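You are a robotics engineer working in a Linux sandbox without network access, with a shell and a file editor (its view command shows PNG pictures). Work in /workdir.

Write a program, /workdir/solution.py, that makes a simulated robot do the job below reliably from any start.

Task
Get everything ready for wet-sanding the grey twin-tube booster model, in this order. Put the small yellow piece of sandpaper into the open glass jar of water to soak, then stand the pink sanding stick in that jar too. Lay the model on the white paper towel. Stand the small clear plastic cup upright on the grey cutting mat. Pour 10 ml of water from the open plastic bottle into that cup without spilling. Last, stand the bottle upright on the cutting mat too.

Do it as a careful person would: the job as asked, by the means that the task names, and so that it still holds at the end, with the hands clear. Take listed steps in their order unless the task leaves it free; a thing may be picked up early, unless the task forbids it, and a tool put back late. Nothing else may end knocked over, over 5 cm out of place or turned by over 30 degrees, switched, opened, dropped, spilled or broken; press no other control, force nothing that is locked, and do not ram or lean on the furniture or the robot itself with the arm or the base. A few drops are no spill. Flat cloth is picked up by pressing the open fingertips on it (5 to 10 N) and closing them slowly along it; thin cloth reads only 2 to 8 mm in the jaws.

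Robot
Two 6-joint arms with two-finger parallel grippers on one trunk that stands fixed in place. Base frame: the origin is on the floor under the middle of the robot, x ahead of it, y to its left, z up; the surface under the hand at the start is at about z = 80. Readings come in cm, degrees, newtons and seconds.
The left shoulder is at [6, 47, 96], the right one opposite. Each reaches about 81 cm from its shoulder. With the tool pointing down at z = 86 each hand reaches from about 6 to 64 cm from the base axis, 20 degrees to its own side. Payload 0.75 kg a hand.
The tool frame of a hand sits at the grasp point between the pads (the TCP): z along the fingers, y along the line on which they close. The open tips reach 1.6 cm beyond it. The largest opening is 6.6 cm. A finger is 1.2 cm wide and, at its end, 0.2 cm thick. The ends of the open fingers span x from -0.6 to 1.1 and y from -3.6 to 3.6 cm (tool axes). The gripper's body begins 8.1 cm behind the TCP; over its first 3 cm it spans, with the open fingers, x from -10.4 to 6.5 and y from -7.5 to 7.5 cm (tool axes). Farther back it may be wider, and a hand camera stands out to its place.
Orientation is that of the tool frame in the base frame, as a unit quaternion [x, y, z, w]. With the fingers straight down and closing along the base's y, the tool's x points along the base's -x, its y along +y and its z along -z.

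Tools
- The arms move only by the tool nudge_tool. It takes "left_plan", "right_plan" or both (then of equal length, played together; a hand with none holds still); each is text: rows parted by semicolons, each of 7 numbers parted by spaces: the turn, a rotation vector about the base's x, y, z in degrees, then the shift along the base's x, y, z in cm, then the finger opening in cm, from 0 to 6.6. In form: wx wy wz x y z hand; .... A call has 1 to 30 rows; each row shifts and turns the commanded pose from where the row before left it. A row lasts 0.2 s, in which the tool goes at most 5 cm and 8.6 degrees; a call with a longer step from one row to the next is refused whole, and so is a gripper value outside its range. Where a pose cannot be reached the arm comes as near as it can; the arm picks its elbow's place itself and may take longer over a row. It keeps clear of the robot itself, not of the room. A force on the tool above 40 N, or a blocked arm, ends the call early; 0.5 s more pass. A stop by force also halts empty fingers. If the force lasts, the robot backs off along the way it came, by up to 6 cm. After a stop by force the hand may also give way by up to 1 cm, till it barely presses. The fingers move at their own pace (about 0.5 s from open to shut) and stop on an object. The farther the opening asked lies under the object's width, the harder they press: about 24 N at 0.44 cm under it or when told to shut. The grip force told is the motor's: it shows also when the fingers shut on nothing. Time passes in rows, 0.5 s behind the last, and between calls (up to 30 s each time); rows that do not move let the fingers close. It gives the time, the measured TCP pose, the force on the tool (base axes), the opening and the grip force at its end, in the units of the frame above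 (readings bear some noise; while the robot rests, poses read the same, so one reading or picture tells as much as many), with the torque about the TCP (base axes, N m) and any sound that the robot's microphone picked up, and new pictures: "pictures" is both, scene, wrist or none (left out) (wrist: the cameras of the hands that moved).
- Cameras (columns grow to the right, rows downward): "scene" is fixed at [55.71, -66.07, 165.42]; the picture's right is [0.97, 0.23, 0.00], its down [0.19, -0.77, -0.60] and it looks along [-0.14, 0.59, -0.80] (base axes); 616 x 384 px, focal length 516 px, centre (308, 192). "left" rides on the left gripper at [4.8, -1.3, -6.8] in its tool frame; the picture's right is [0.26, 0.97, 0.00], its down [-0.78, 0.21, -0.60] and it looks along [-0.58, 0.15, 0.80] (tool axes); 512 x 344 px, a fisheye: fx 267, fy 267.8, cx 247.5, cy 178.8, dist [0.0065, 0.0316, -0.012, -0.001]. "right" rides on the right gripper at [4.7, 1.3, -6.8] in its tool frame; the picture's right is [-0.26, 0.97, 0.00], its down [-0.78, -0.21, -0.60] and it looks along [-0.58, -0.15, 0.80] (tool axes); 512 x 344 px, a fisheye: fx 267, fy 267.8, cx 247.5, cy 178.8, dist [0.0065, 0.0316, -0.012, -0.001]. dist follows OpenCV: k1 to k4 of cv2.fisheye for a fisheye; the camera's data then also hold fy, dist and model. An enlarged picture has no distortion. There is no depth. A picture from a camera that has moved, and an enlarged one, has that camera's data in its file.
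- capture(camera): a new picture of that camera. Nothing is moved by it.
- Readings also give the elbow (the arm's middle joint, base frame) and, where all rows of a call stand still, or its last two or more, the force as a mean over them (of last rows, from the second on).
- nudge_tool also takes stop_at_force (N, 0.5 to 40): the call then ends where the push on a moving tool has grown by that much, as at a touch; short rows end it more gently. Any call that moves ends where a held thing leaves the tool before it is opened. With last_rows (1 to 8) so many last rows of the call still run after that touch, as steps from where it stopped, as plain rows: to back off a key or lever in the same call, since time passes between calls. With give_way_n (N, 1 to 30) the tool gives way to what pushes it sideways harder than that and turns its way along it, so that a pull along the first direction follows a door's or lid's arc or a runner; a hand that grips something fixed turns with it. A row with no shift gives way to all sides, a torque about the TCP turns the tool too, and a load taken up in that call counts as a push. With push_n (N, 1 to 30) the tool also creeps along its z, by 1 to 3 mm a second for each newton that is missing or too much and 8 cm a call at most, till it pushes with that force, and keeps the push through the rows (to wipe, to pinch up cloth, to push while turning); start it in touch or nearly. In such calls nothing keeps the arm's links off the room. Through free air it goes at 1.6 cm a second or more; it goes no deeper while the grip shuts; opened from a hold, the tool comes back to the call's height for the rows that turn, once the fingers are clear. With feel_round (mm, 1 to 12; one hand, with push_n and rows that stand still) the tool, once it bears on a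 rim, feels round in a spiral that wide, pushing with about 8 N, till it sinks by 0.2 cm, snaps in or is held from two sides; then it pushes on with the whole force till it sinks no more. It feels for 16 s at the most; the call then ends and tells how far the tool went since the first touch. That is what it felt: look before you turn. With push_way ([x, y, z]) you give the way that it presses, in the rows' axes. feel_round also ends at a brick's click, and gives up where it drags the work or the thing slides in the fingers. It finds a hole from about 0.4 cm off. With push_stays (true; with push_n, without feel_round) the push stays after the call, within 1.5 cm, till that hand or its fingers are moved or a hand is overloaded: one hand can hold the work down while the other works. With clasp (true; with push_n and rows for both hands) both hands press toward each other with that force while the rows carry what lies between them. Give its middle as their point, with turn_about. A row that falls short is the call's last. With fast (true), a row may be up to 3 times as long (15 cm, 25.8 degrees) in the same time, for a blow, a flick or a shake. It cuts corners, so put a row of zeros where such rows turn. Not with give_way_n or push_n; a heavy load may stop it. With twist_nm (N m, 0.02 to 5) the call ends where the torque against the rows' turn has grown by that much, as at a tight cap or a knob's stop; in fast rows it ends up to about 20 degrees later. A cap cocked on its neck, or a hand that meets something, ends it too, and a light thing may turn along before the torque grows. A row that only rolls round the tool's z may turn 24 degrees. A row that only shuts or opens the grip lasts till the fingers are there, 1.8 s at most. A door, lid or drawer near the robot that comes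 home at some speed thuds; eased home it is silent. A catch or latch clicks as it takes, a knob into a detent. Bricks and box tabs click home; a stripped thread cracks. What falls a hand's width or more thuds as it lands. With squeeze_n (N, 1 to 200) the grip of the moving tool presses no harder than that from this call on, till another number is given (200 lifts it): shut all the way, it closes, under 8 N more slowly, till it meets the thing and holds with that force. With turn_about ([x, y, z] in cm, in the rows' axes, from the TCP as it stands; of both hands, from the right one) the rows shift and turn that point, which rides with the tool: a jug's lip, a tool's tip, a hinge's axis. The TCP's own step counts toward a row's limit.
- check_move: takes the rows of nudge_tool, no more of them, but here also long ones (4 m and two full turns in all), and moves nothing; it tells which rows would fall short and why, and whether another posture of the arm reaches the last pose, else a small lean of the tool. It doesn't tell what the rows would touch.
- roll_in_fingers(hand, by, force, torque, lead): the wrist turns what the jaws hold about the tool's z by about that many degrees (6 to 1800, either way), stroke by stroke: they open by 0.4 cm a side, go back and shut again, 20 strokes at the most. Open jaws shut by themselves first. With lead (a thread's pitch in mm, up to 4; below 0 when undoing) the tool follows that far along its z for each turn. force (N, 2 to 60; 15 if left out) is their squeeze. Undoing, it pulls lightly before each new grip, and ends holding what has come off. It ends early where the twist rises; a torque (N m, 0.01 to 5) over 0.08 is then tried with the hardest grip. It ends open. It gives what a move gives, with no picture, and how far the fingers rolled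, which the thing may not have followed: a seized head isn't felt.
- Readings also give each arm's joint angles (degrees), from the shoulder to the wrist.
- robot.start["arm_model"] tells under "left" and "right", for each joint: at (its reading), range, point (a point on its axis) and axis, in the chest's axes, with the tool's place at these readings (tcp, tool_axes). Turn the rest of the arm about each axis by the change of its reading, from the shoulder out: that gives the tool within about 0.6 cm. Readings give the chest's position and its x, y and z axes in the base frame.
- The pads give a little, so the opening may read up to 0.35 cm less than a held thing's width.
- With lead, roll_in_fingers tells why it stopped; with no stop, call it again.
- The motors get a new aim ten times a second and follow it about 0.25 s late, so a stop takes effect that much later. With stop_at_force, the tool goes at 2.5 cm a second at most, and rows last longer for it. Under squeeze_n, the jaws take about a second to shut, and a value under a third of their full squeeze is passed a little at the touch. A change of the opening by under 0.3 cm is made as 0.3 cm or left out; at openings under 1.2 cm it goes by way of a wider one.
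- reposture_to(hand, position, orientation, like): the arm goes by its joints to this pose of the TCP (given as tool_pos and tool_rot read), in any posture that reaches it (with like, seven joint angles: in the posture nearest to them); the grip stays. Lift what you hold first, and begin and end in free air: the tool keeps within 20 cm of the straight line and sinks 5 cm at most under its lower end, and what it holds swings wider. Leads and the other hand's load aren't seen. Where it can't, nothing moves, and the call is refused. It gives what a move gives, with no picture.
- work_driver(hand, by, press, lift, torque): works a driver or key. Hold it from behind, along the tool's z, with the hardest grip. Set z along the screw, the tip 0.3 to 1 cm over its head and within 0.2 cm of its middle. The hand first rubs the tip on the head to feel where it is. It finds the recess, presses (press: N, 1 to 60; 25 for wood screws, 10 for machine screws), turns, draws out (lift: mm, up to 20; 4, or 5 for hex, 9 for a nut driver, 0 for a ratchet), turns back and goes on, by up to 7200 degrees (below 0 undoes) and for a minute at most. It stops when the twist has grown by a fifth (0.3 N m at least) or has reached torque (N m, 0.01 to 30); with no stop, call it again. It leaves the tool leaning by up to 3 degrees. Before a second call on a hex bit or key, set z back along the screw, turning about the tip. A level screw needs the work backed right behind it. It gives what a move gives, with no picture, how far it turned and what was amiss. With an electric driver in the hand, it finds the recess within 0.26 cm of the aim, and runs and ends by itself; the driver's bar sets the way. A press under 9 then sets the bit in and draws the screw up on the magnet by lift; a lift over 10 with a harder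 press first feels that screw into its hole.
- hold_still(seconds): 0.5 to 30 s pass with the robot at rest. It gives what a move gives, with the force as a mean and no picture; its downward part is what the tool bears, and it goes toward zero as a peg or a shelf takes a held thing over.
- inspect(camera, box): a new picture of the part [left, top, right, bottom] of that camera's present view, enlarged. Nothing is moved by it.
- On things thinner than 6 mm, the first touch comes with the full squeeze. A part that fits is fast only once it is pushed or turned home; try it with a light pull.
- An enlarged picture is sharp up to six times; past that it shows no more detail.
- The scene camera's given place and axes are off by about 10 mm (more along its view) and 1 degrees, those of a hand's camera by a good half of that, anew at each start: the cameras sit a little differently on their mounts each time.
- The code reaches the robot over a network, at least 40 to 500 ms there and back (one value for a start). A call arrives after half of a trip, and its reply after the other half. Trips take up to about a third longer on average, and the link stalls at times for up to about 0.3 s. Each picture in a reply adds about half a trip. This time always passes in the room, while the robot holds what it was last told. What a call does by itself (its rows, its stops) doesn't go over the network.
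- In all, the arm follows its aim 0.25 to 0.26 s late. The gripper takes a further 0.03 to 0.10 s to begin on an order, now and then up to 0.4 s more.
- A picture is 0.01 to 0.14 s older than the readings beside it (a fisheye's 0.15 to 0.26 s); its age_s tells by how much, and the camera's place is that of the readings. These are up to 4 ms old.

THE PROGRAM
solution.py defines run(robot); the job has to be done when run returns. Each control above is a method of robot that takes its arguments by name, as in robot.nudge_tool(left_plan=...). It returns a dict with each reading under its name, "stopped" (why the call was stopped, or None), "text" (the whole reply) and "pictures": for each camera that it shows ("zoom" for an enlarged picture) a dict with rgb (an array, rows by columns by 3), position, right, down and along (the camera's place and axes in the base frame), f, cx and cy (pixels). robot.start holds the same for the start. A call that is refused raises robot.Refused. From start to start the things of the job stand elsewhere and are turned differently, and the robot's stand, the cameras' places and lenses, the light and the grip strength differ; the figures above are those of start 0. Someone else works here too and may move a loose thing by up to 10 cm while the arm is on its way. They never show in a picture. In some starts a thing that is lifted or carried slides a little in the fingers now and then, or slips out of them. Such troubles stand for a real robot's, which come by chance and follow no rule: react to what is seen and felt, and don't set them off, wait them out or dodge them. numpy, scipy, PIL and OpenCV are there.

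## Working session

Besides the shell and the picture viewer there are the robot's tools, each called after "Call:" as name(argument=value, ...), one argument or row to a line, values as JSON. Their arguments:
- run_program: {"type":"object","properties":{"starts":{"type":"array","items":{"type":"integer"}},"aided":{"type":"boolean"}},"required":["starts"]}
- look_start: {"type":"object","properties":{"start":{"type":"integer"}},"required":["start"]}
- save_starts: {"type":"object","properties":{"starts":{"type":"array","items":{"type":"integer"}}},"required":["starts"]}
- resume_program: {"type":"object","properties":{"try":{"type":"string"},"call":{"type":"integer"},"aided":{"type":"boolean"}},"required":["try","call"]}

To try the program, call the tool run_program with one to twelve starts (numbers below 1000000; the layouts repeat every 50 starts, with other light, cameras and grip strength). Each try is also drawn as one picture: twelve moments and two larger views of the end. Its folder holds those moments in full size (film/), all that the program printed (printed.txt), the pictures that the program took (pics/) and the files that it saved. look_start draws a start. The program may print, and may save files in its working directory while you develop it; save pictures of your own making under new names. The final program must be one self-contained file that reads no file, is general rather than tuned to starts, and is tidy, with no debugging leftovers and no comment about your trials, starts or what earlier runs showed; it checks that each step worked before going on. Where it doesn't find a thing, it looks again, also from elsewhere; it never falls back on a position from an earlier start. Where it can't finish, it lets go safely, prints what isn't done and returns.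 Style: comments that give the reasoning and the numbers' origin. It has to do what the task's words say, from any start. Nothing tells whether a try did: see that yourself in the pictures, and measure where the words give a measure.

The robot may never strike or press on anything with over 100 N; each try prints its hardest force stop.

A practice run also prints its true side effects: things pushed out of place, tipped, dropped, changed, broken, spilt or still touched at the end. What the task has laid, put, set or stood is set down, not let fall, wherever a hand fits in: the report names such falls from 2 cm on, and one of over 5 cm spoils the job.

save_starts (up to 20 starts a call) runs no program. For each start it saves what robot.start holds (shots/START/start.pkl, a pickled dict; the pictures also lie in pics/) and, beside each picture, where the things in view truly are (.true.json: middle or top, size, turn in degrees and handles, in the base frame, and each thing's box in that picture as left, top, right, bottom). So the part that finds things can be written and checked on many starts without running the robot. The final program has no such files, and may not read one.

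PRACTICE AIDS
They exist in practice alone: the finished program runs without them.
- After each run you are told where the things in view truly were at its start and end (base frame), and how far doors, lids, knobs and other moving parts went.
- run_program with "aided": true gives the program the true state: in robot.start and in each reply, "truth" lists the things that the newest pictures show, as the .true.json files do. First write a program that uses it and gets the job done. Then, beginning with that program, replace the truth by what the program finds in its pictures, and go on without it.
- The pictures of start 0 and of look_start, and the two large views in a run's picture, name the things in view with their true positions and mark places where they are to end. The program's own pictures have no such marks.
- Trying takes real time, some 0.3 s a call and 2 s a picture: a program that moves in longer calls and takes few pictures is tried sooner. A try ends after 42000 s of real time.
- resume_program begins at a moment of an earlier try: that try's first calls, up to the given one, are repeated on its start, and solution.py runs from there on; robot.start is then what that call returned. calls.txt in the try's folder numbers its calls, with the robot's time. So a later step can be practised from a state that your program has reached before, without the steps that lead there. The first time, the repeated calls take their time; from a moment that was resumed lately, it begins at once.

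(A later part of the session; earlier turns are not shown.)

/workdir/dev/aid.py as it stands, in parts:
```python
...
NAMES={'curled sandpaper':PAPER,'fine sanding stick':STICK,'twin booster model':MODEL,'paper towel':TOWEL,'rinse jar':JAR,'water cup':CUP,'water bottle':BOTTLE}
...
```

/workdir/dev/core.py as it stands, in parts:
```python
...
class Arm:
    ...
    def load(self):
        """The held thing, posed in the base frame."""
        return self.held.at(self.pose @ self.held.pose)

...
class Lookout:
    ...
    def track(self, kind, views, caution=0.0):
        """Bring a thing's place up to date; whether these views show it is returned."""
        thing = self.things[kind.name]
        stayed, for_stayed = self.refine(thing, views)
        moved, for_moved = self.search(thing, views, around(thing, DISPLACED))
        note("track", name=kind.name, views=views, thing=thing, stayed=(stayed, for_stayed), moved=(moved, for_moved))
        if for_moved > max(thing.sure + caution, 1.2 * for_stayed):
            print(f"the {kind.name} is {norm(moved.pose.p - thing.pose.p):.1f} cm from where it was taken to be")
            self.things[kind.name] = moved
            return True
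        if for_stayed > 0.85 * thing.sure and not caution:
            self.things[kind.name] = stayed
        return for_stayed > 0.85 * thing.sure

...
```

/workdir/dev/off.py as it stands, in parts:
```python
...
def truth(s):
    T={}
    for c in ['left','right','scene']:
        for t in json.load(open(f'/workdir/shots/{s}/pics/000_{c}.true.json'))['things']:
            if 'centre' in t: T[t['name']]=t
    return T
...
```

View /workdir/dev/m.png

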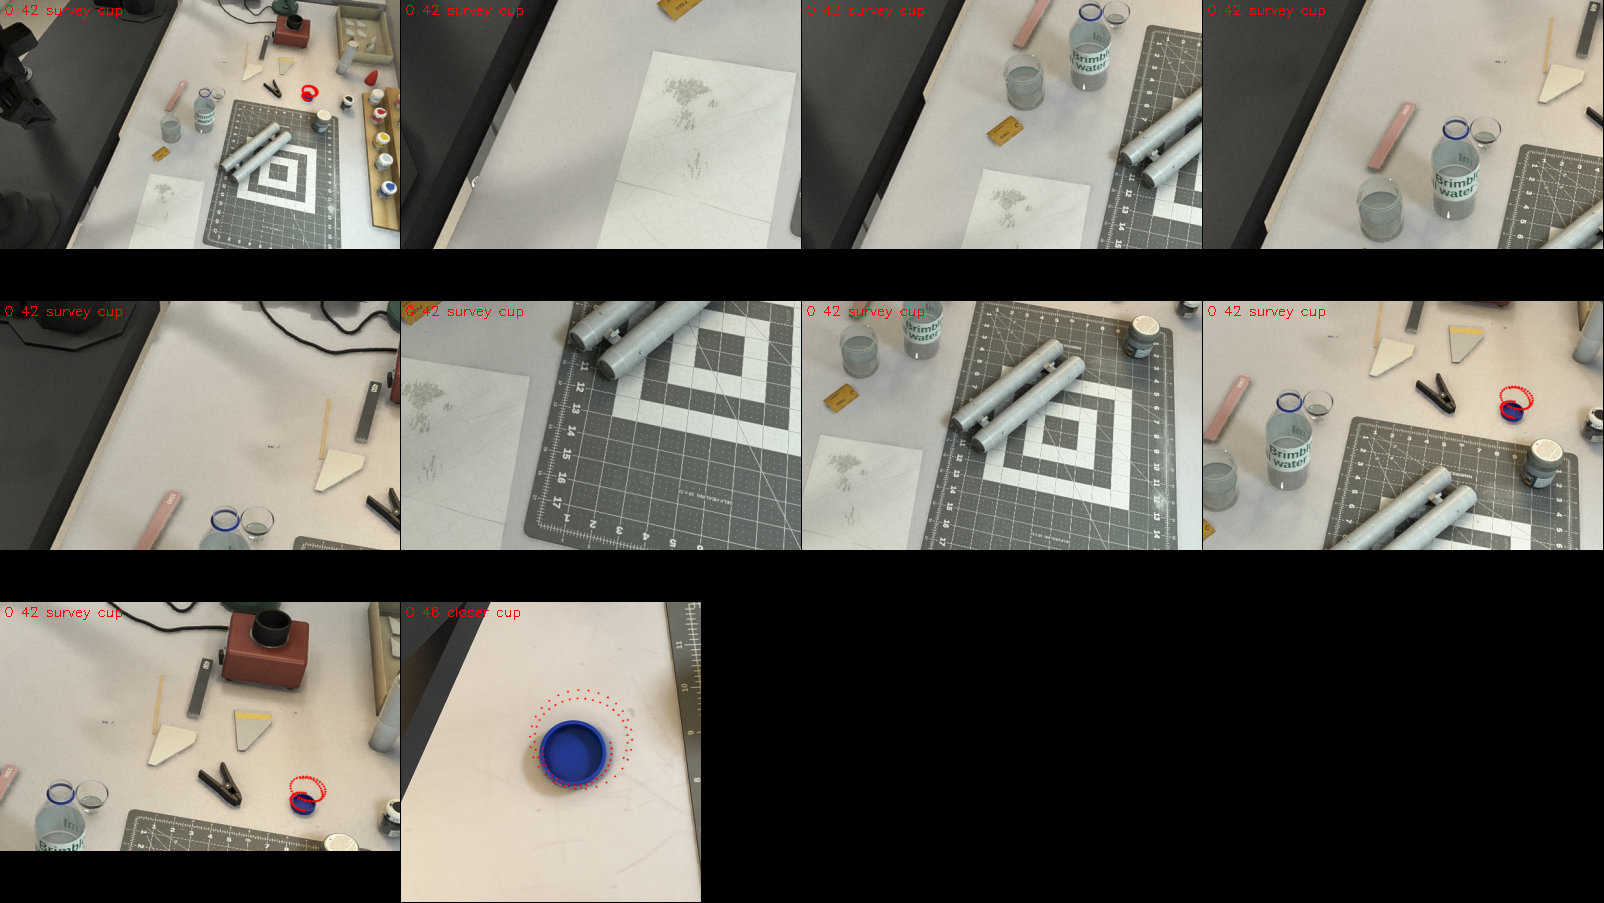

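```bash
cd /workdir; sed -n 183,300p runs/021_start29/log.txt | grep -v "track name=\(bottle\|jar\)\|inspect" | cut -c1-170 | head -64
```

```text
    # step name=model mat=[ 71.87 -19.56  80.2 ]
128 210.4 real 439 +7.1 nudge_tool  right rows 21 pos [60.43, -18.26, 101.67] F [-23.4, -8.5, -5.6] w 3.94  
129 211.2 real 441 +1.4 nudge_tool  right rows 1 pos [60.58, -18.24, 101.71] F [-24.7, -9.4, -7.2] w 3.94  
    # track name=model thing=[ 64.82 -15.18  80.2 ]55 stayed=[ 64.89 -15.18  80.2 ]55/0.96 moved=[ 64.87 -15.2   80.2 ]55/0.96
    # own name=model thing=[ 64.89 -15.18  80.2 ]55 stayed=[ 64.92 -15.1   80.2 ]54/0.59
133 214.2 real 450 +1.8 nudge_tool  right rows 5 pos [60.41, -17.94, 91.49] F [2.3, -0.2, 5.5] w 3.94  
134 215.1 real 451 +1.0 nudge_tool  right rows 1 pos [60.41, -17.94, 91.42] F [2.6, 0.7, 5.8] w 3.94  
    # track name=model thing=[ 64.92 -15.1   80.2 ]54 stayed=[ 64.92 -15.17  80.2 ]55/0.89 moved=[ 64.9  -15.17  80.2 ]55/0.89
    # own name=model thing=[ 64.92 -15.17  80.2 ]55 stayed=[ 65.02 -14.93  80.2 ]55/0.51
138 217.9 real 458 +1.8 nudge_tool  right rows 4 pos [61.7, -16.19, 87.34] F [-19.8, -9.9, 1.4] w 3.94  
139 218.7 real 459 +1.1 nudge_tool  right rows 1 pos [61.73, -16.18, 87.34] F [-18.5, -9.3, 2.1] w 3.94  
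    # track name=model thing=[ 65.02 -14.93  80.2 ]55 stayed=[ 64.79 -15.23  80.2 ]55/0.70 moved=[ 64.75 -15.28  80.2 ]54/0.70
    # own name=model thing=[ 64.79 -15.23  80.2 ]55 stayed=[ 64.88 -15.12  80.2 ]54/0.38
143 221.4 real 468 +1.5 nudge_tool  right rows 4 pos [62.31, -14.86, 84.75] F [-21.5, -11.0, 2.9] w 3.94  
144 222.3 real 469 +0.9 nudge_tool  right rows 1 pos [62.67, -14.71, 85.35] F [1.5, 0.1, -9.3] w 3.94  
145 223.1 real 470 +1.0 nudge_tool  right rows 1 pos [62.48, -14.87, 85.27] F [26.0, 12.8, -5.2] w 3.94  
146 223.9 real 472 +1.4 nudge_tool  right rows 1 pos [62.32, -14.98, 84.77] F [3.7, 2.4, 4.9] w 3.94  
147 224.8 real 472 +0.9 nudge_tool  right rows 1 pos [62.27, -15.18, 84.54] F [-23.9, -10.2, 0.5] w 3.94  
148 225.7 real 473 +0.9 nudge_tool  right rows 1 pos [62.43, -15.06, 84.65] F [-8.1, -3.0, 2.4] w 3.94  
149 226.5 real 474 +1.0 nudge_tool  right rows 1 pos [62.46, -14.79, 84.95] F [5.3, 1.6, -7.1] w 3.94  
150 228.0 real 476 +2.0 nudge_tool  right rows 4 pos [63.32, -14.06, 82.28] F [-22.2, -10.9, 3.8] w 3.92  
    # at name=model miss=[ 0.14 -0.09 -0.47] thing=[ 64.79 -15.23  80.2 ]55
151 230.7 real 481 +4.3 nudge_tool  right rows 6 pos [63.44, -14.04, 82.28] F [-17.8, -8.5, 2.0] w 2.94  
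    # width name=model width=2.94 side=right
152 232.5 real 483 +2.8 nudge_tool  right rows 6 pos [63.29, -13.98, 86.95] F [2.1, 0.2, -8.9] w 2.94  
153 233.3 real 485 +1.1 nudge_tool  right rows 1 pos [63.29, -13.97, 87.03] F [4.2, 1.1, -8.8] w 2.94  
    # width name=model width=2.94 side=right
154 238.4 real 492 +7.3 nudge_tool  right rows 22 pos [53.4, -27.76, 98.17] F [18.4, 4.6, -0.7] w 2.94  
155 243.3 real 499 +7.0 nudge_tool  right rows 21 pos [43.81, -42.34, 85.68] F [2.2, -0.9, 6.0] w 2.94  
156 244.1 real 501 +1.7 nudge_tool  right rows 1 pos [43.8, -42.34, 85.64] F [1.8, -0.5, 5.0] w 2.94  
    # width name=model width=2.94 side=right
    # track name=paper towel thing=[ 45.7  -41.82  80.  ]-87 stayed=[ 45.78 -42.42  80.  ]-85/0.32 moved=[ 51.97 -40.7   80.  ]4/0.32
    # own name=paper towel thing=[ 45.7  -41.82  80.  ]-87 stayed=[ 45.67 -41.97  80.  ]-86/0.19
  >> trying again, as the paper towel is not to be seen where it was
160 246.6 real 509 +1.3 nudge_tool  right rows 1 pos [43.75, -42.36, 85.6] F [1.1, 0.2, 5.6] w 2.94  
161 251.7 real 516 +7.2 nudge_tool  right rows 22 pos [53.68, -27.12, 97.29] F [-17.5, -4.6, -1.9] w 2.94  
162 256.7 real 524 +7.5 nudge_tool  right rows 22 pos [63.5, -13.99, 86.05] F [-4.1, -2.9, 3.4] w 2.94  
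163 257.6 real 526 +1.9 nudge_tool  right rows 1 pos [63.48, -13.9, 86.05] F [0.9, -0.3, 4.7] w 2.94  
    # width name=model width=2.94 side=right
166 259.5 real 533 +3.6 nudge_tool  right rows 4 pos [63.56, -13.83, 83.63] F [6.7, 3.4, 7.3] w 2.94  
167 260.3 real 535 +2.0 nudge_tool  right rows 1 pos [63.6, -13.82, 83.65] F [6.6, 2.5, -5.0] w 2.94  
168 261.2 real 536 +1.6 nudge_tool  right rows 1 pos [63.58, -13.86, 83.65] F [28.6, 14.8, -2.9] w 2.94  
169 262.0 real 538 +1.5 nudge_tool  right rows 1 pos [63.57, -13.92, 83.63] F [8.9, 6.0, 8.4] w 2.94  
170 262.8 real 539 +1.1 nudge_tool  right rows 1 pos [63.57, -13.92, 83.63] F [-3.3, -2.6, 7.7] w 2.94  
171 263.6 real 540 +1.2 nudge_tool  right rows 1 pos [63.51, -13.96, 83.63] F [-20.4, -9.1, 5.0] w 2.94  
172 264.4 real 542 +1.5 nudge_tool  right rows 1 pos [63.52, -13.95, 83.61] F [4.5, 0.3, 10.0] w 2.94  
173 265.9 real 544 +2.6 nudge_tool  right rows 4 pos [63.72, -13.83, 83.59] F [-18.4, -8.5, 13.6] w 2.94  
    # down name=model miss=[0.32 0.23 1.32]
174 267.8 real 547 +2.6 nudge_tool  right rows 4 pos [63.73, -13.81, 83.62] F [-3.9, -1.5, -0.5] w 3.83  
175 270.0 real 549 +2.5 nudge_tool  right rows 8 pos [61.29, -16.97, 89.41] F [22.0, 9.7, -4.8] w 3.83  
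176 275.1 real 554 +4.7 nudge_tool  right rows 22 pos [18.52, -33.38, 115.45] F [4.8, 6.2, 7.4] w 3.83  
    # track name=model thing=[ 64.79 -15.23  80.2 ]55 stayed=[ 65.47 -15.16  80.2 ]54/0.74 moved=[ 65.49 -15.16  80.2 ]54/0.74
178 281.3 real 563 +5.0 nudge_tool  right rows 21 pos [43.53, -18.84, 116.09] F [-13.4, -7.8, -9.2] w 6.59  
179 285.9 real 567 +4.3 nudge_tool  right rows 20 pos [63.56, -16.74, 93.89] F [13.2, 5.5, 4.4] w 6.59  
180 286.7 real 568 +1.0 nudge_tool  right rows 1 pos [63.55, -16.74, 93.85] F [13.3, 4.9, 4.0] w 6.59  
    # survey name=model moved=[ 65.53 -15.18  80.2 ]54/0.94
183 292.4 real 576 +5.5 nudge_tool  right rows 20 pos [61.41, -18.44, 101.15] F [17.7, 6.7, -0.9] w 3.81  
184 297.0 real 581 +4.5 nudge_tool  right rows 20 pos [60.87, -18.51, 101.35] F [13.2, 6.4, -1.2] w 3.81  
185 297.9 real 582 +0.8 nudge_tool  right rows 1 pos [60.87, -18.51, 101.39] F [12.9, 6.1, -0.8] w 3.81  
    # track name=model thing=[ 65.53 -15.18  80.2 ]54 stayed=[ 65.45 -15.1   80.2 ]54/0.95 moved=[ 65.51 -15.11  80.2 ]54/0.95
    # own name=model thing=[ 65.45 -15.1   80.2 ]54 stayed=[ 65.57 -15.05  80.2 ]54/0.57
189 300.7 real 589 +1.5 nudge_tool  right rows 4 pos [61.23, -18.28, 91.66] F [3.0, 0.1, 6.3] w 3.81  
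190 301.5 real 590 +0.8 nudge_tool  right rows 1 pos [61.2, -18.28, 91.57] F [2.0, -0.1, 5.3] w 3.81  
    # track name=model thing=[ 65.57 -15.05  80.2 ]54 stayed=[ 65.35 -15.35  80.2 ]54/0.84 moved=[ 65.35 -15.35  80.2 ]54/0.84
```

```bash
cd /workdir/dev; cat > w1.py <<'E'
from harness import *
for d in sorted(glob.glob('/workdir/runs/021_start*')):
    f=sorted(glob.glob(d+'/state_*.pkl'))[-1]; j=pickle.load(open(f,'rb'))
    print(d[-7:],f[-7:-4],*[(a.side[0],a.extra_lead.round(1).tolist()) for a in j.bench.arms if abs(a.extra_lead).max()>0.6])
E
python3 w1.py; sed -n 300,457p ../runs/021_start29/log.txt | grep -v "track name=\(bottle\|jar\)\|inspect" | cut -c1-150 | sed -n 1,200p | awk 'NR<=48'
```

```text
_start0 178
_start1 292 ('l', [[-0.2, 0.0, 0.0, 0.0, 0.1, -0.4], [-0.7, 0.0, -0.3, 0.2, -0.7, -0.7]]) ('r', [[0.1, 0.6, -0.6, 0.0, 0.4, 0.1], [0.1, 0.3, -1.1, -0.3, 0.0, 0.0]])
start10 199 ('l', [[0.0, 0.4, -0.7, 0.1, 0.7, 0.3], [-0.2, 0.2, -1.0, -0.2, 0.1, -0.1]])
start11 217 ('r', [[-0.1, -0.3, 0.4, 0.0, -0.5, -0.2], [0.0, -0.7, 0.4, 0.2, -0.0, -0.2]])
start17 049
_start2 216 ('r', [[0.1, -0.2, 0.8, -0.3, -0.6, 0.2], [0.0, -0.4, 0.1, 0.0, -0.3, 0.0]])
start27 226
start29 320 ('r', [[-1.2, 1.3, -3.9, -3.7, -0.8, -1.0], [0.5, -0.8, 1.7, 1.3, 4.3, 1.4]])
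_start4 218
_start5 196
_start6 275 ('r', [[-0.8, -0.2, 0.3, 0.5, -3.1, 0.3], [0.3, 0.8, 2.0, -0.1, 0.3, -0.2]])
_start8 220
203 312.2 real 612 +1.1 nudge_tool  right rows 1 pos [62.85, -15.08, 83.45] F [-20.8, -10.7, 1.2] w 3.81  
204 313.1 real 613 +0.9 nudge_tool  right rows 1 pos [62.74, -14.61, 83.98] F [-17.5, -8.4, 0.6] w 3.81  
205 313.9 real 614 +0.9 nudge_tool  right rows 1 pos [63.15, -14.99, 84.28] F [6.2, 3.4, 2.5] w 3.81  
206 315.7 real 616 +1.9 nudge_tool  right rows 6 pos [63.78, -13.8, 82.79] F [-25.7, -12.0, 2.6] w 3.81  
    # at name=model miss=[-0.29 -0.17  0.04] thing=[ 65.67 -14.91  80.2 ]54
207 318.1 real 619 +3.4 nudge_tool  right rows 6 pos [63.85, -13.7, 82.84] F [0.8, -0.7, 4.2] w 2.94  
    # width name=model width=2.94 side=right
208 320.0 real 624 +4.2 nudge_tool  right rows 6 pos [63.91, -14.07, 87.75] F [2.0, 1.5, -9.5] w 2.94  
209 320.8 real 625 +1.3 nudge_tool  right rows 1 pos [63.93, -14.06, 87.81] F [2.9, 1.9, -9.1] w 2.94  
    # width name=model width=2.94 side=right
210 326.3 real 633 +7.5 nudge_tool  right rows 24 pos [52.97, -25.83, 95.95] F [19.5, 5.6, -1.1] w 2.94  
211 331.5 real 639 +6.9 nudge_tool  right rows 23 pos [43.05, -42.84, 85.0] F [0.6, -1.1, 4.8] w 2.94  
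212 332.4 real 640 +1.0 nudge_tool  right rows 1 pos [43.05, -42.82, 84.97] F [1.3, -0.4, 5.0] w 2.94  
    # width name=model width=2.94 side=right
    # track name=paper towel thing=[ 45.7  -41.82  80.  ]-87 stayed=[ 45.7  -41.97  80.  ]-86/0.40 moved=[ 45.85 -44.63  80.  ]-87/0.33
    # own name=paper towel thing=[ 45.7  -41.97  80.  ]-86 stayed=[ 45.59 -42.2   80.  ]-83/0.13
216 334.8 real 659 +9.6 nudge_tool  right rows 2 pos [43.32, -42.98, 82.7] F [-5.7, -0.7, 5.6] w 2.94  
217 335.7 real 667 +8.0 nudge_tool  right rows 1 pos [43.24, -42.71, 82.56] F [-3.2, 0.3, -2.1] w 2.94  
218 336.5 real 670 +2.7 nudge_tool  right rows 1 pos [43.22, -42.65, 82.58] F [4.7, -1.8, -6.7] w 2.94  
219 337.4 real 674 +4.2 nudge_tool  right rows 1 pos [43.28, -42.59, 82.74] F [12.0, -2.3, -7.6] w 2.94  
220 338.2 real 678 +3.8 nudge_tool  right rows 1 pos [41.05, -41.86, 83.84] F [13.6, -1.7, -9.1] w 2.94  
221 339.4 real 683 +5.1 nudge_tool  right rows 3 pos [47.27, -42.66, 85.75] F [-0.3, 0.5, -8.3] w 2.94  
222 340.6 real 685 +2.6 nudge_tool  right rows 3 pos [43.46, -43.13, 83.26] F [15.2, -2.3, -8.0] w 2.94  
223 341.9 real 693 +7.5 nudge_tool  right rows 3 pos [43.36, -42.42, 82.34] F [-5.8, -0.9, 12.1] w 2.94  
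    # down name=model miss=[-0.01  0.24 -0.09]
224 344.1 real 711 +17.7 nudge_tool  right rows 4 pos [43.37, -42.42, 82.36] F [-2.9, 0.5, 0.9] w 3.86  
225 346.3 real 729 +18.3 nudge_tool  right rows 8 pos [44.41, -46.15, 90.84] F [1.5, 0.3, -10.4] w 3.86  
    # track name=model thing=[ 45.7  -41.97  80.1 ]94 stayed=[ 45.7 -41.   80. ]96/0.30 moved=[ 45.78 -43.46  80.  ]94/0.36
228 352.6 real 739 +5.7 nudge_tool  right rows 18 pos [47.97, -39.99, 101.45] F [1.5, -0.4, 5.8] w 6.59  
229 353.4 real 740 +0.7 nudge_tool  right rows 1 pos [47.94, -40.02, 101.34] F [1.2, -0.7, 6.0] w 6.59  
    # survey name=model moved=[ 46.16 -40.14  80.  ]91/0.32
232 357.4 real 749 +5.2 nudge_tool  right rows 9 pos [48.89, -36.06, 95.77] F [0.1, 1.0, 7.0] w 6.59  
233 358.2 real 750 +1.0 nudge_tool  right rows 1 pos [48.89, -36.06, 95.73] F [0.2, 1.3, 5.6] w 6.59  
    # closer name=model moved=[ 49.04 -41.73  80.  ]93/0.41
    # survey name=model moved=[ 46.16 -40.14  80.  ]91/0.32
235 362.5 real 760 +5.6 nudge_tool  right rows 8 pos [48.82, -37.09, 95.33] F [1.8, 0.1, 6.3] w 6.59  
236 363.4 real 761 +1.1 nudge_tool  right rows 1 pos [48.8, -37.08, 95.28] F [1.2, -0.5, 6.1] w 6.59  
    # closer name=model moved=[ 49.04 -41.79  80.  ]93/0.40
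    # survey name=model moved=[ 46.16 -40.14  80.  ]91/0.32
238 367.6 real 770 +5.0 nudge_tool  right rows 8 pos [48.69, -36.67, 95.11] F [1.2, 0.0, 6.2] w 6.59  
239 368.5 real 771 +0.9 nudge_tool  right rows 1 pos [48.69, -36.66, 95.06] F [-0.2, 0.2, 6.2] w 6.59  
    # closer name=model moved=[ 49.04 -41.72  80.  ]92/0.40
241 374.7 real 781 +7.0 nudge_tool  right rows 20 pos [44.17, -32.45, 92.71] F [0.4, 1.3, 5.7] w 6.59  
242 375.5 real 782 +0.9 nudge_tool  right rows 1 pos [44.15, -32.45, 92.66] F [-0.8, 0.5, 6.4] w 6.59  
    # survey name=model moved=[ 46.45 -38.9   80.  ]91/0.37
245 382.2 real 793 +5.8 nudge_tool  right rows 20 pos [48.89, -35.62, 95.01] F [0.6, 1.7, 6.5] w 6.59  
246 383.0 real 794 +1.3 nudge_tool  right rows 1 pos [48.89, -35.63, 94.96] F [0.3, 1.4, 5.5] w 6.59  
    # closer name=model moved=[ 46.34 -41.8   80.  ]94/0.48
```

```bash
cd /workdir/dev; grep -h "# down\|# at" ../runs/021_start*/log.txt | cut -c1-90 | sed 's/thing=.*//' | sort | awk '{printf "%s | ", $0; if (NR%3==0) print ""}' | sed 's/ *# //g; s/name=//g; s/miss=//g' | head -60
```

```text
at bottle [ 0.01  0.02 -0.08]  |at bottle [ 0.01 -0.05 -0.09]  |at bottle [ 0.02 -0.    0.01]  | 
at bottle [ 0.04  0.03 -0.19]  |at bottle [ 0.05  0.01 -0.29]  |at bottle [ 0.06  0.01 -0.06]  | 
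at bottle [ 0.08 -0.02 -0.15]  |at bottle [ 0.12 -0.18  0.07]  |at bottle [ 0.15 -0.02  0.09]  | 
at bottle [-0.01  0.04 -0.1 ]  |at bottle [-0.03  0.04 -0.06]  |at bottle [-0.1  -0.13 -0.18]  | 
at bottle [-0.11 -0.09 -0.12]  |at cup [ 0.03 -0.12 -0.06]  |at cup [ 0.06  0.05 -0.05]  | 
at cup [ 0.12  0.04 -0.07]  |at cup [ 0.17 -0.   -0.  ]  |at cup [ 1.56 -0.53  0.81]  | 
at cup [ 2.21 -0.18  1.6 ]  |at cup [-0.05  0.16 -0.19]  |at cup [-0.06 -0.07  0.08]  | 
at cup [-0.07 -0.09 -0.08]  |at cup [-0.07 -0.1  -0.13]  |at cup [-0.09  0.11 -0.07]  | 
at cup [-0.29 -0.3  -0.17]  |at cup [0.03 0.09 0.13]  |at model [ 0.05 -0.06  0.04]  | 
at model [ 0.07  0.02 -0.02]  |at model [ 0.08  0.   -0.05]  |at model [ 0.13 -0.08  0.09]  | 
at model [ 0.14 -0.08 -0.03]  |at model [ 0.14 -0.09 -0.47]  |at model [-0.02  0.   -0.1 ]  | 
at model [-0.03 -0.08  0.15]  |at model [-0.08  0.01  0.2 ]  |at model [-0.08 -0.01  0.09]  | 
at model [-0.11 -0.12 -0.08]  |at model [-0.12  0.13  0.03]  |at model [-0.29 -0.17  0.04]  | 
at model [0.07 0.11 0.22]  |at sanding stick [ 0.07 -0.04  0.01]  |at sanding stick [ 0.07 -0.07 -0.09]  | 
at sanding stick [-0.04 -0.12  0.1 ]  |at sanding stick [-0.06 -0.    0.02]  |at sanding stick [-0.07 -0.11 -0.06]  | 
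at sanding stick [-0.09 -0.01 -0.01]  |at sanding stick [-0.28 -0.19 -0.06]  |at sanding stick [0.02 0.1  0.16]  | 
at sanding stick [0.04 0.01 0.02]  |at sanding stick [0.06 0.1  0.12]  |at sanding stick [0.2  0.06 0.23]  | 
at sandpaper [ 0.02 -0.08  0.11]  |at sandpaper [ 0.12 -0.01  0.18]  |at sandpaper [-0.07  0.2   0.11]  | 
at sandpaper [0.01 0.05 0.14]  |at sandpaper [0.01 0.22 0.21]  |at sandpaper [0.04 0.15 0.27]  | 
at sandpaper [0.06 0.01 0.24]  |at sandpaper [0.1  0.   0.09]  |at sandpaper [0.13 0.06 0.17]  | 
at sandpaper [0.14 0.05 0.18]  |at sandpaper [0.14 0.14 0.24]  |at sandpaper [0.18 0.06 0.17]  | 
at sandpaper [0.18 0.1  0.22]  |at sandpaper [0.31 0.02 0.19]  |at sandpaper [0.32 0.14 0.18]  | 
down bottle [ 0.    0.01 -0.01] |down bottle [ 0.06 -0.11  0.2 ] |down bottle [ 0.1  -0.01  0.06] | 
down bottle [ 0.17 -0.08 -0.09] |down bottle [-0.    0.03  0.15] |down bottle [-0.02  0.04 -0.15] | 
down bottle [-0.03 -0.11 -0.02] |down bottle [-0.13  0.25  0.21] |down bottle [-0.15 -0.17  0.25] | 
down bottle [0.04 0.13 0.09] |down bottle [0.06 0.12 0.23] |down bottle [0.06 0.2  0.29] | 
down bottle [0.15 0.15 0.06] |down cup [ 0.   -0.01  0.03] |down cup [ 0.06  0.12 -0.05] | 
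down cup [ 0.54 -0.    0.33] |down cup [-0.04  0.01  0.01] |down cup [-0.07 -0.03 -0.12] | 
down cup [-0.1   0.03  0.  ] |down cup [-0.14 -0.05 -0.2 ] |down cup [-0.15  0.01 -0.1 ] | 
down cup [0.04 0.13 0.05] |down cup [0.12 0.09 0.02] |down model [ 0.01  0.02 -0.05] | 
down model [ 0.02  0.   -0.02] |down model [ 0.05  0.01 -0.09] |down model [ 0.06  0.04 -0.01] | 
down model [ 0.08 -0.03 -0.05] |down model [ 0.08 -0.08  0.07] |down model [ 0.1   0.07 -0.05] | 
down model [-0.01  0.24 -0.09] |down model [-0.03 -0.03 -0.02] |down model [-0.06  0.13 -0.07] | 
down model [0.1  0.01 0.01] |down model [0.32 0.23 1.32] |down sandpaper [-0.06  0.02  0.02] | 
down sandpaper [0.05 0.03 0.03] | 
```

```bash
cd /workdir/dev; python3 nv.py 021_29 "(156<call<166 and name in('paper towel','bottle') and tag=='track') or (212<call<235 and name in('paper towel','model') and tag in('track','closer'))" 4 480
```

```text
11
```

View /workdir/dev/m.png

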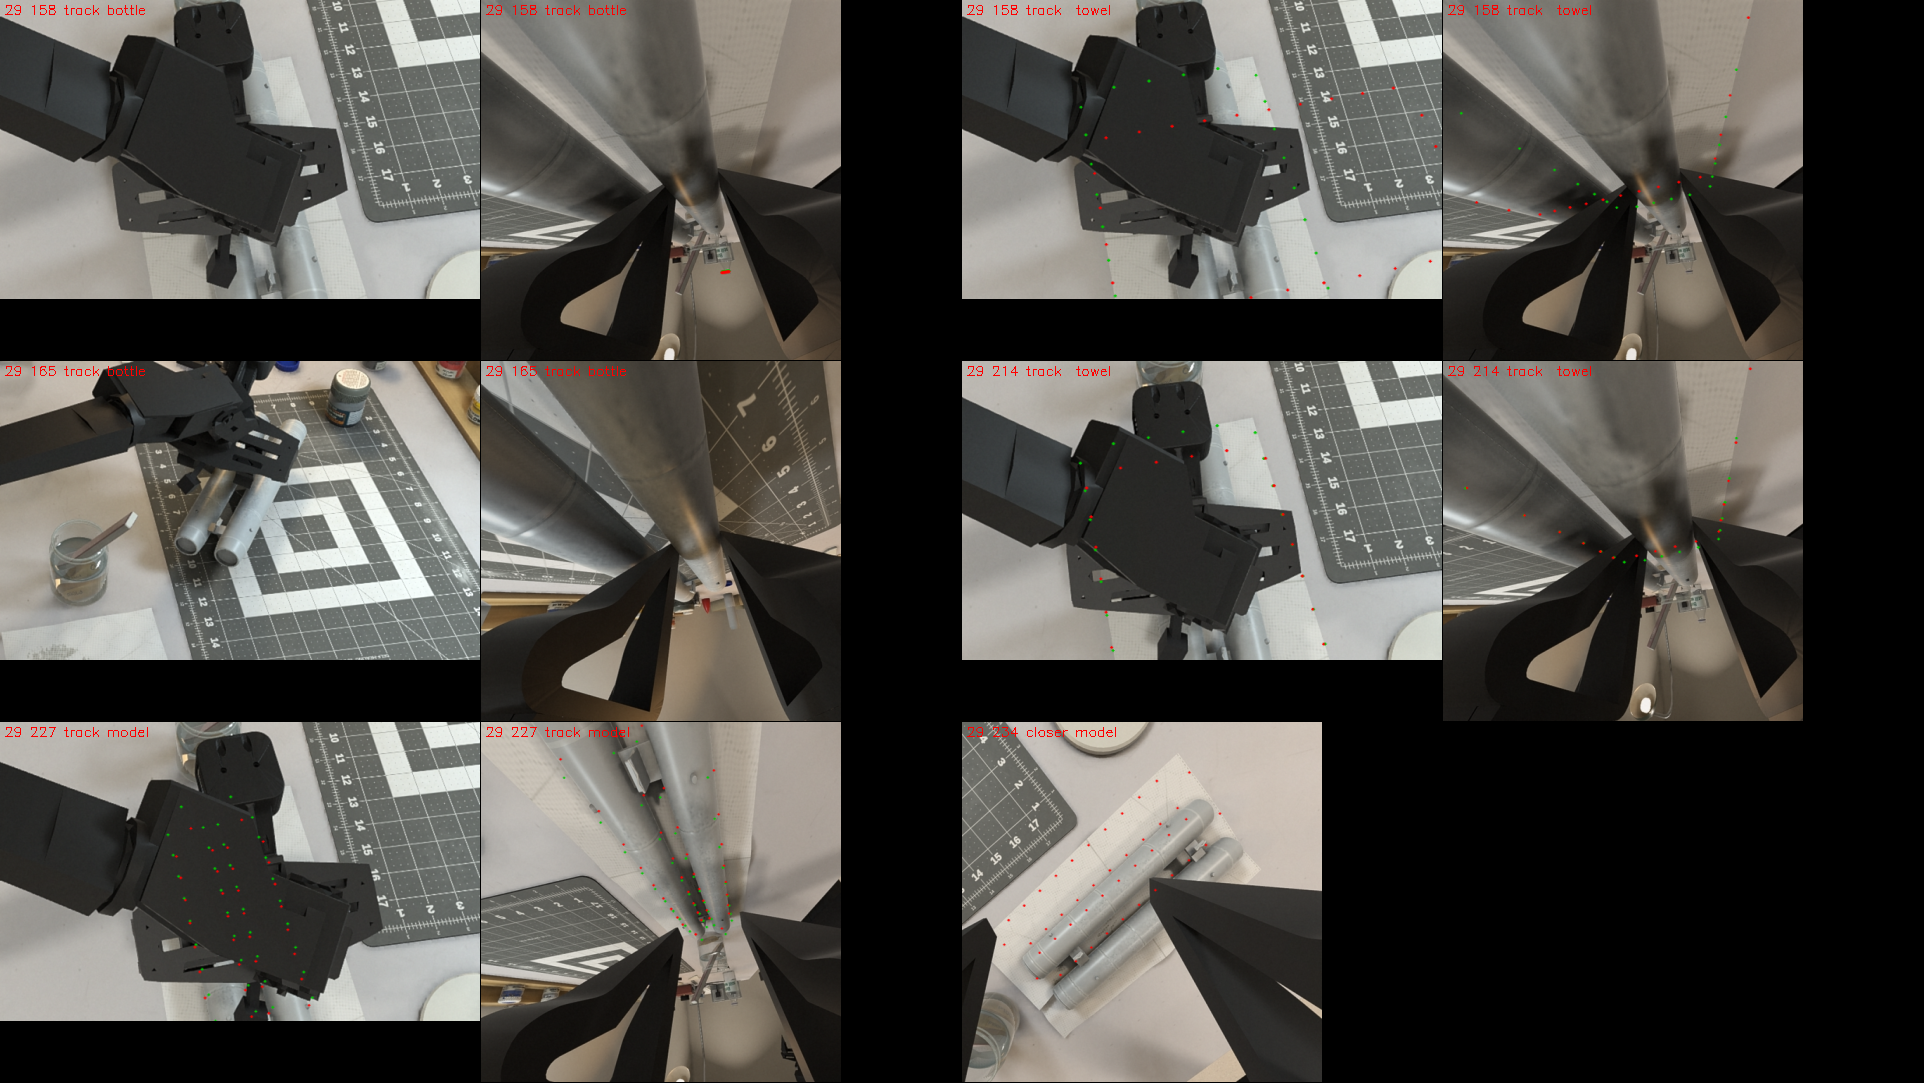

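```bash
cd /workdir/runs; for d in 021_start*; do grep -H ">>" $d/log.txt | grep -v "done:\|calibrated\|poured" | sed 's/021_start//; s/.log.txt: *>>//; s/from where it was taken to be//' | cut -c1-110 | head -8; done; cd ../dev; cat > w2.py <<'E'
from off import *
import os
for name in NAMES:
    P=np.array([truth(s)[name]['centre'] for s in range(35) if os.path.exists(f'/workdir/shots/{s}') and name in truth(s)])
    if len(P): print(name,len(P),P.min(0),P.max(0))
E
python3 w2.py; ls ../shots | tr '\n' ' '
```

```text
0 trying again, as no hand can get at the cup
0 trying again, as no hand can get at the cup
0 trying again, as no hand can get at the cup
0 trying again, as no hand can get at the cup
0 giving up, as 4 tries with the cup failed
10 the bottle is 1.8 cm 
17 trying again, as the jar is not to be seen where it was
17 trying again, as the jar is not to be seen where it was
17 trying again, as the sandpaper is not in the fingers, which read 0.00 cm
17 trying again, as the sandpaper is not in the fingers, which read 0.00 cm
17 giving up, as 4 tries with the sandpaper failed
2 trying again, as the right arm has no free way
27 trying again, as the bottle has slid too far down in the fingers
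27 the bottle is 1.7 cm 
29 trying again, as the paper towel is not to be seen where it was
29 trying again, as the cup is not in the fingers, which read 0.03 cm
29 trying again, as the cup is not in the fingers, which read 0.00 cm
29 trying again, as the right arm was stopped: stopped in row 3 (right hand): the held thing left the tool; th
29 trying again, as the right arm cannot go straight on from here
29 giving up, as the right arm cannot go straight on from here
4 the bottle is 10.5 cm 
4 the bottle is 10.5 cm 
6 trying again, as the right arm was stopped: stopped in row 9 (right hand): the held thing left the tool; the
6 the model is 3.6 cm 
6 trying again, as the right arm was stopped: stopped in row 6 (right hand): the held thing left the tool; the
6 the model is 1.6 cm 
6 trying again, as the bottle cannot be brought to its place as it is held
6 the bottle is 1.2 cm 
curled sandpaper 35 [ 33.5 -21.5  80.2] [ 38.5 -11.5  80.2]
fine sanding stick 35 [ 23.2 -16.3  80.4] [34.4 11.6 80.4]
twin booster model 35 [ 60.3 -15.4  81.8] [65.3 -5.4 81.8]
paper towel 35 [ 41. -42.  80.] [ 46. -32.  80.]
rinse jar 35 [ 27.5 -23.8  83.7] [50.2  2.9 83.7]
water cup 35 [ 31.8 -13.3  81.9] [50.5 12.7 81.9]
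water bottle 35 [27.1 -4.6 88.1] [48.  26.5 88.1]
0 1 10 11 12 13 14 15 16 17 18 19 2 20 21 22 23 24 25 26 27 28 29 3 30 31 32 33 34 4 5 6 7 8 9 
```

```bash
cd /workdir/dev; python3 nv.py 021_0,021_1,021_2,021_4,021_5,021_6,021_8,021_10,021_11,021_27 "name=='model' and tag in('track','survey') and n.get('stayed',n.get('moved'))[0].pose.p[1]<-28 and call<260" 6 320 no; grep -h "name=model" ../runs/021_start{0,1,2,4,5,6,8,10,11,27}/log.txt | grep "track" | awk '$5+0<-28 || $6+0<-28' | cut -c1-150 | head -14
```

```text
80
    # track name=model thing=[ 41.15 -36.78  80.1 ]94 stayed=[ 41.15 -36.55  80.  ]95/0.42 moved=[ 41.1  -35.73  80.  ]91/0.38
    # track name=model thing=[ 41.16 -41.86  80.1 ]94 stayed=[ 41.61 -41.56  80.  ]90/0.35 moved=[ 41.39 -42.27  80.  ]95/0.37
    # track name=model thing=[ 41.09 -36.96  80.1 ]94 stayed=[ 41.24 -36.73  80.  ]97/0.57 moved=[ 41.24 -36.73  80.  ]97/0.57
    # track name=model thing=[ 40.98 -42.27  80.1 ]93 stayed=[ 41.12 -42.34  80.  ]96/0.44 moved=[ 41.11 -42.39  80.  ]96/0.44
    # track name=model thing=[ 42.01 -36.67  80.1 ]94 stayed=[ 41.63 -37.06  80.  ]94/0.45 moved=[ 41.28 -33.39  80.  ]98/0.35
    # track name=model thing=[ 41.09 -42.01  80.1 ]-86 stayed=[ 41.31 -42.23  80.  ]-86/0.55 moved=[ 41.   -42.81  80.  ]-87/0.58
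    # track name=model thing=[ 40.81 -36.43  80.1 ]94 stayed=[ 40.58 -36.81  80.  ]96/0.28 moved=[ 40.39 -35.97  80.  ]99/0.29
    # track name=model thing=[ 42.42 -36.4   80.1 ]94 stayed=[ 42.72 -36.03  80.  ]97/0.56 moved=[ 42.72 -36.    80.  ]97/0.56
    # track name=model thing=[ 40.6  -42.23  80.1 ]93 stayed=[ 40.61 -42.16  80.  ]93/0.43 moved=[ 40.94 -42.32  80.  ]96/0.32
    # track name=model thing=[ 41.36 -36.75  80.1 ]94 stayed=[ 41.29 -36.07  80.  ]96/0.53 moved=[ 41.24 -36.    80.  ]97/0.53
```

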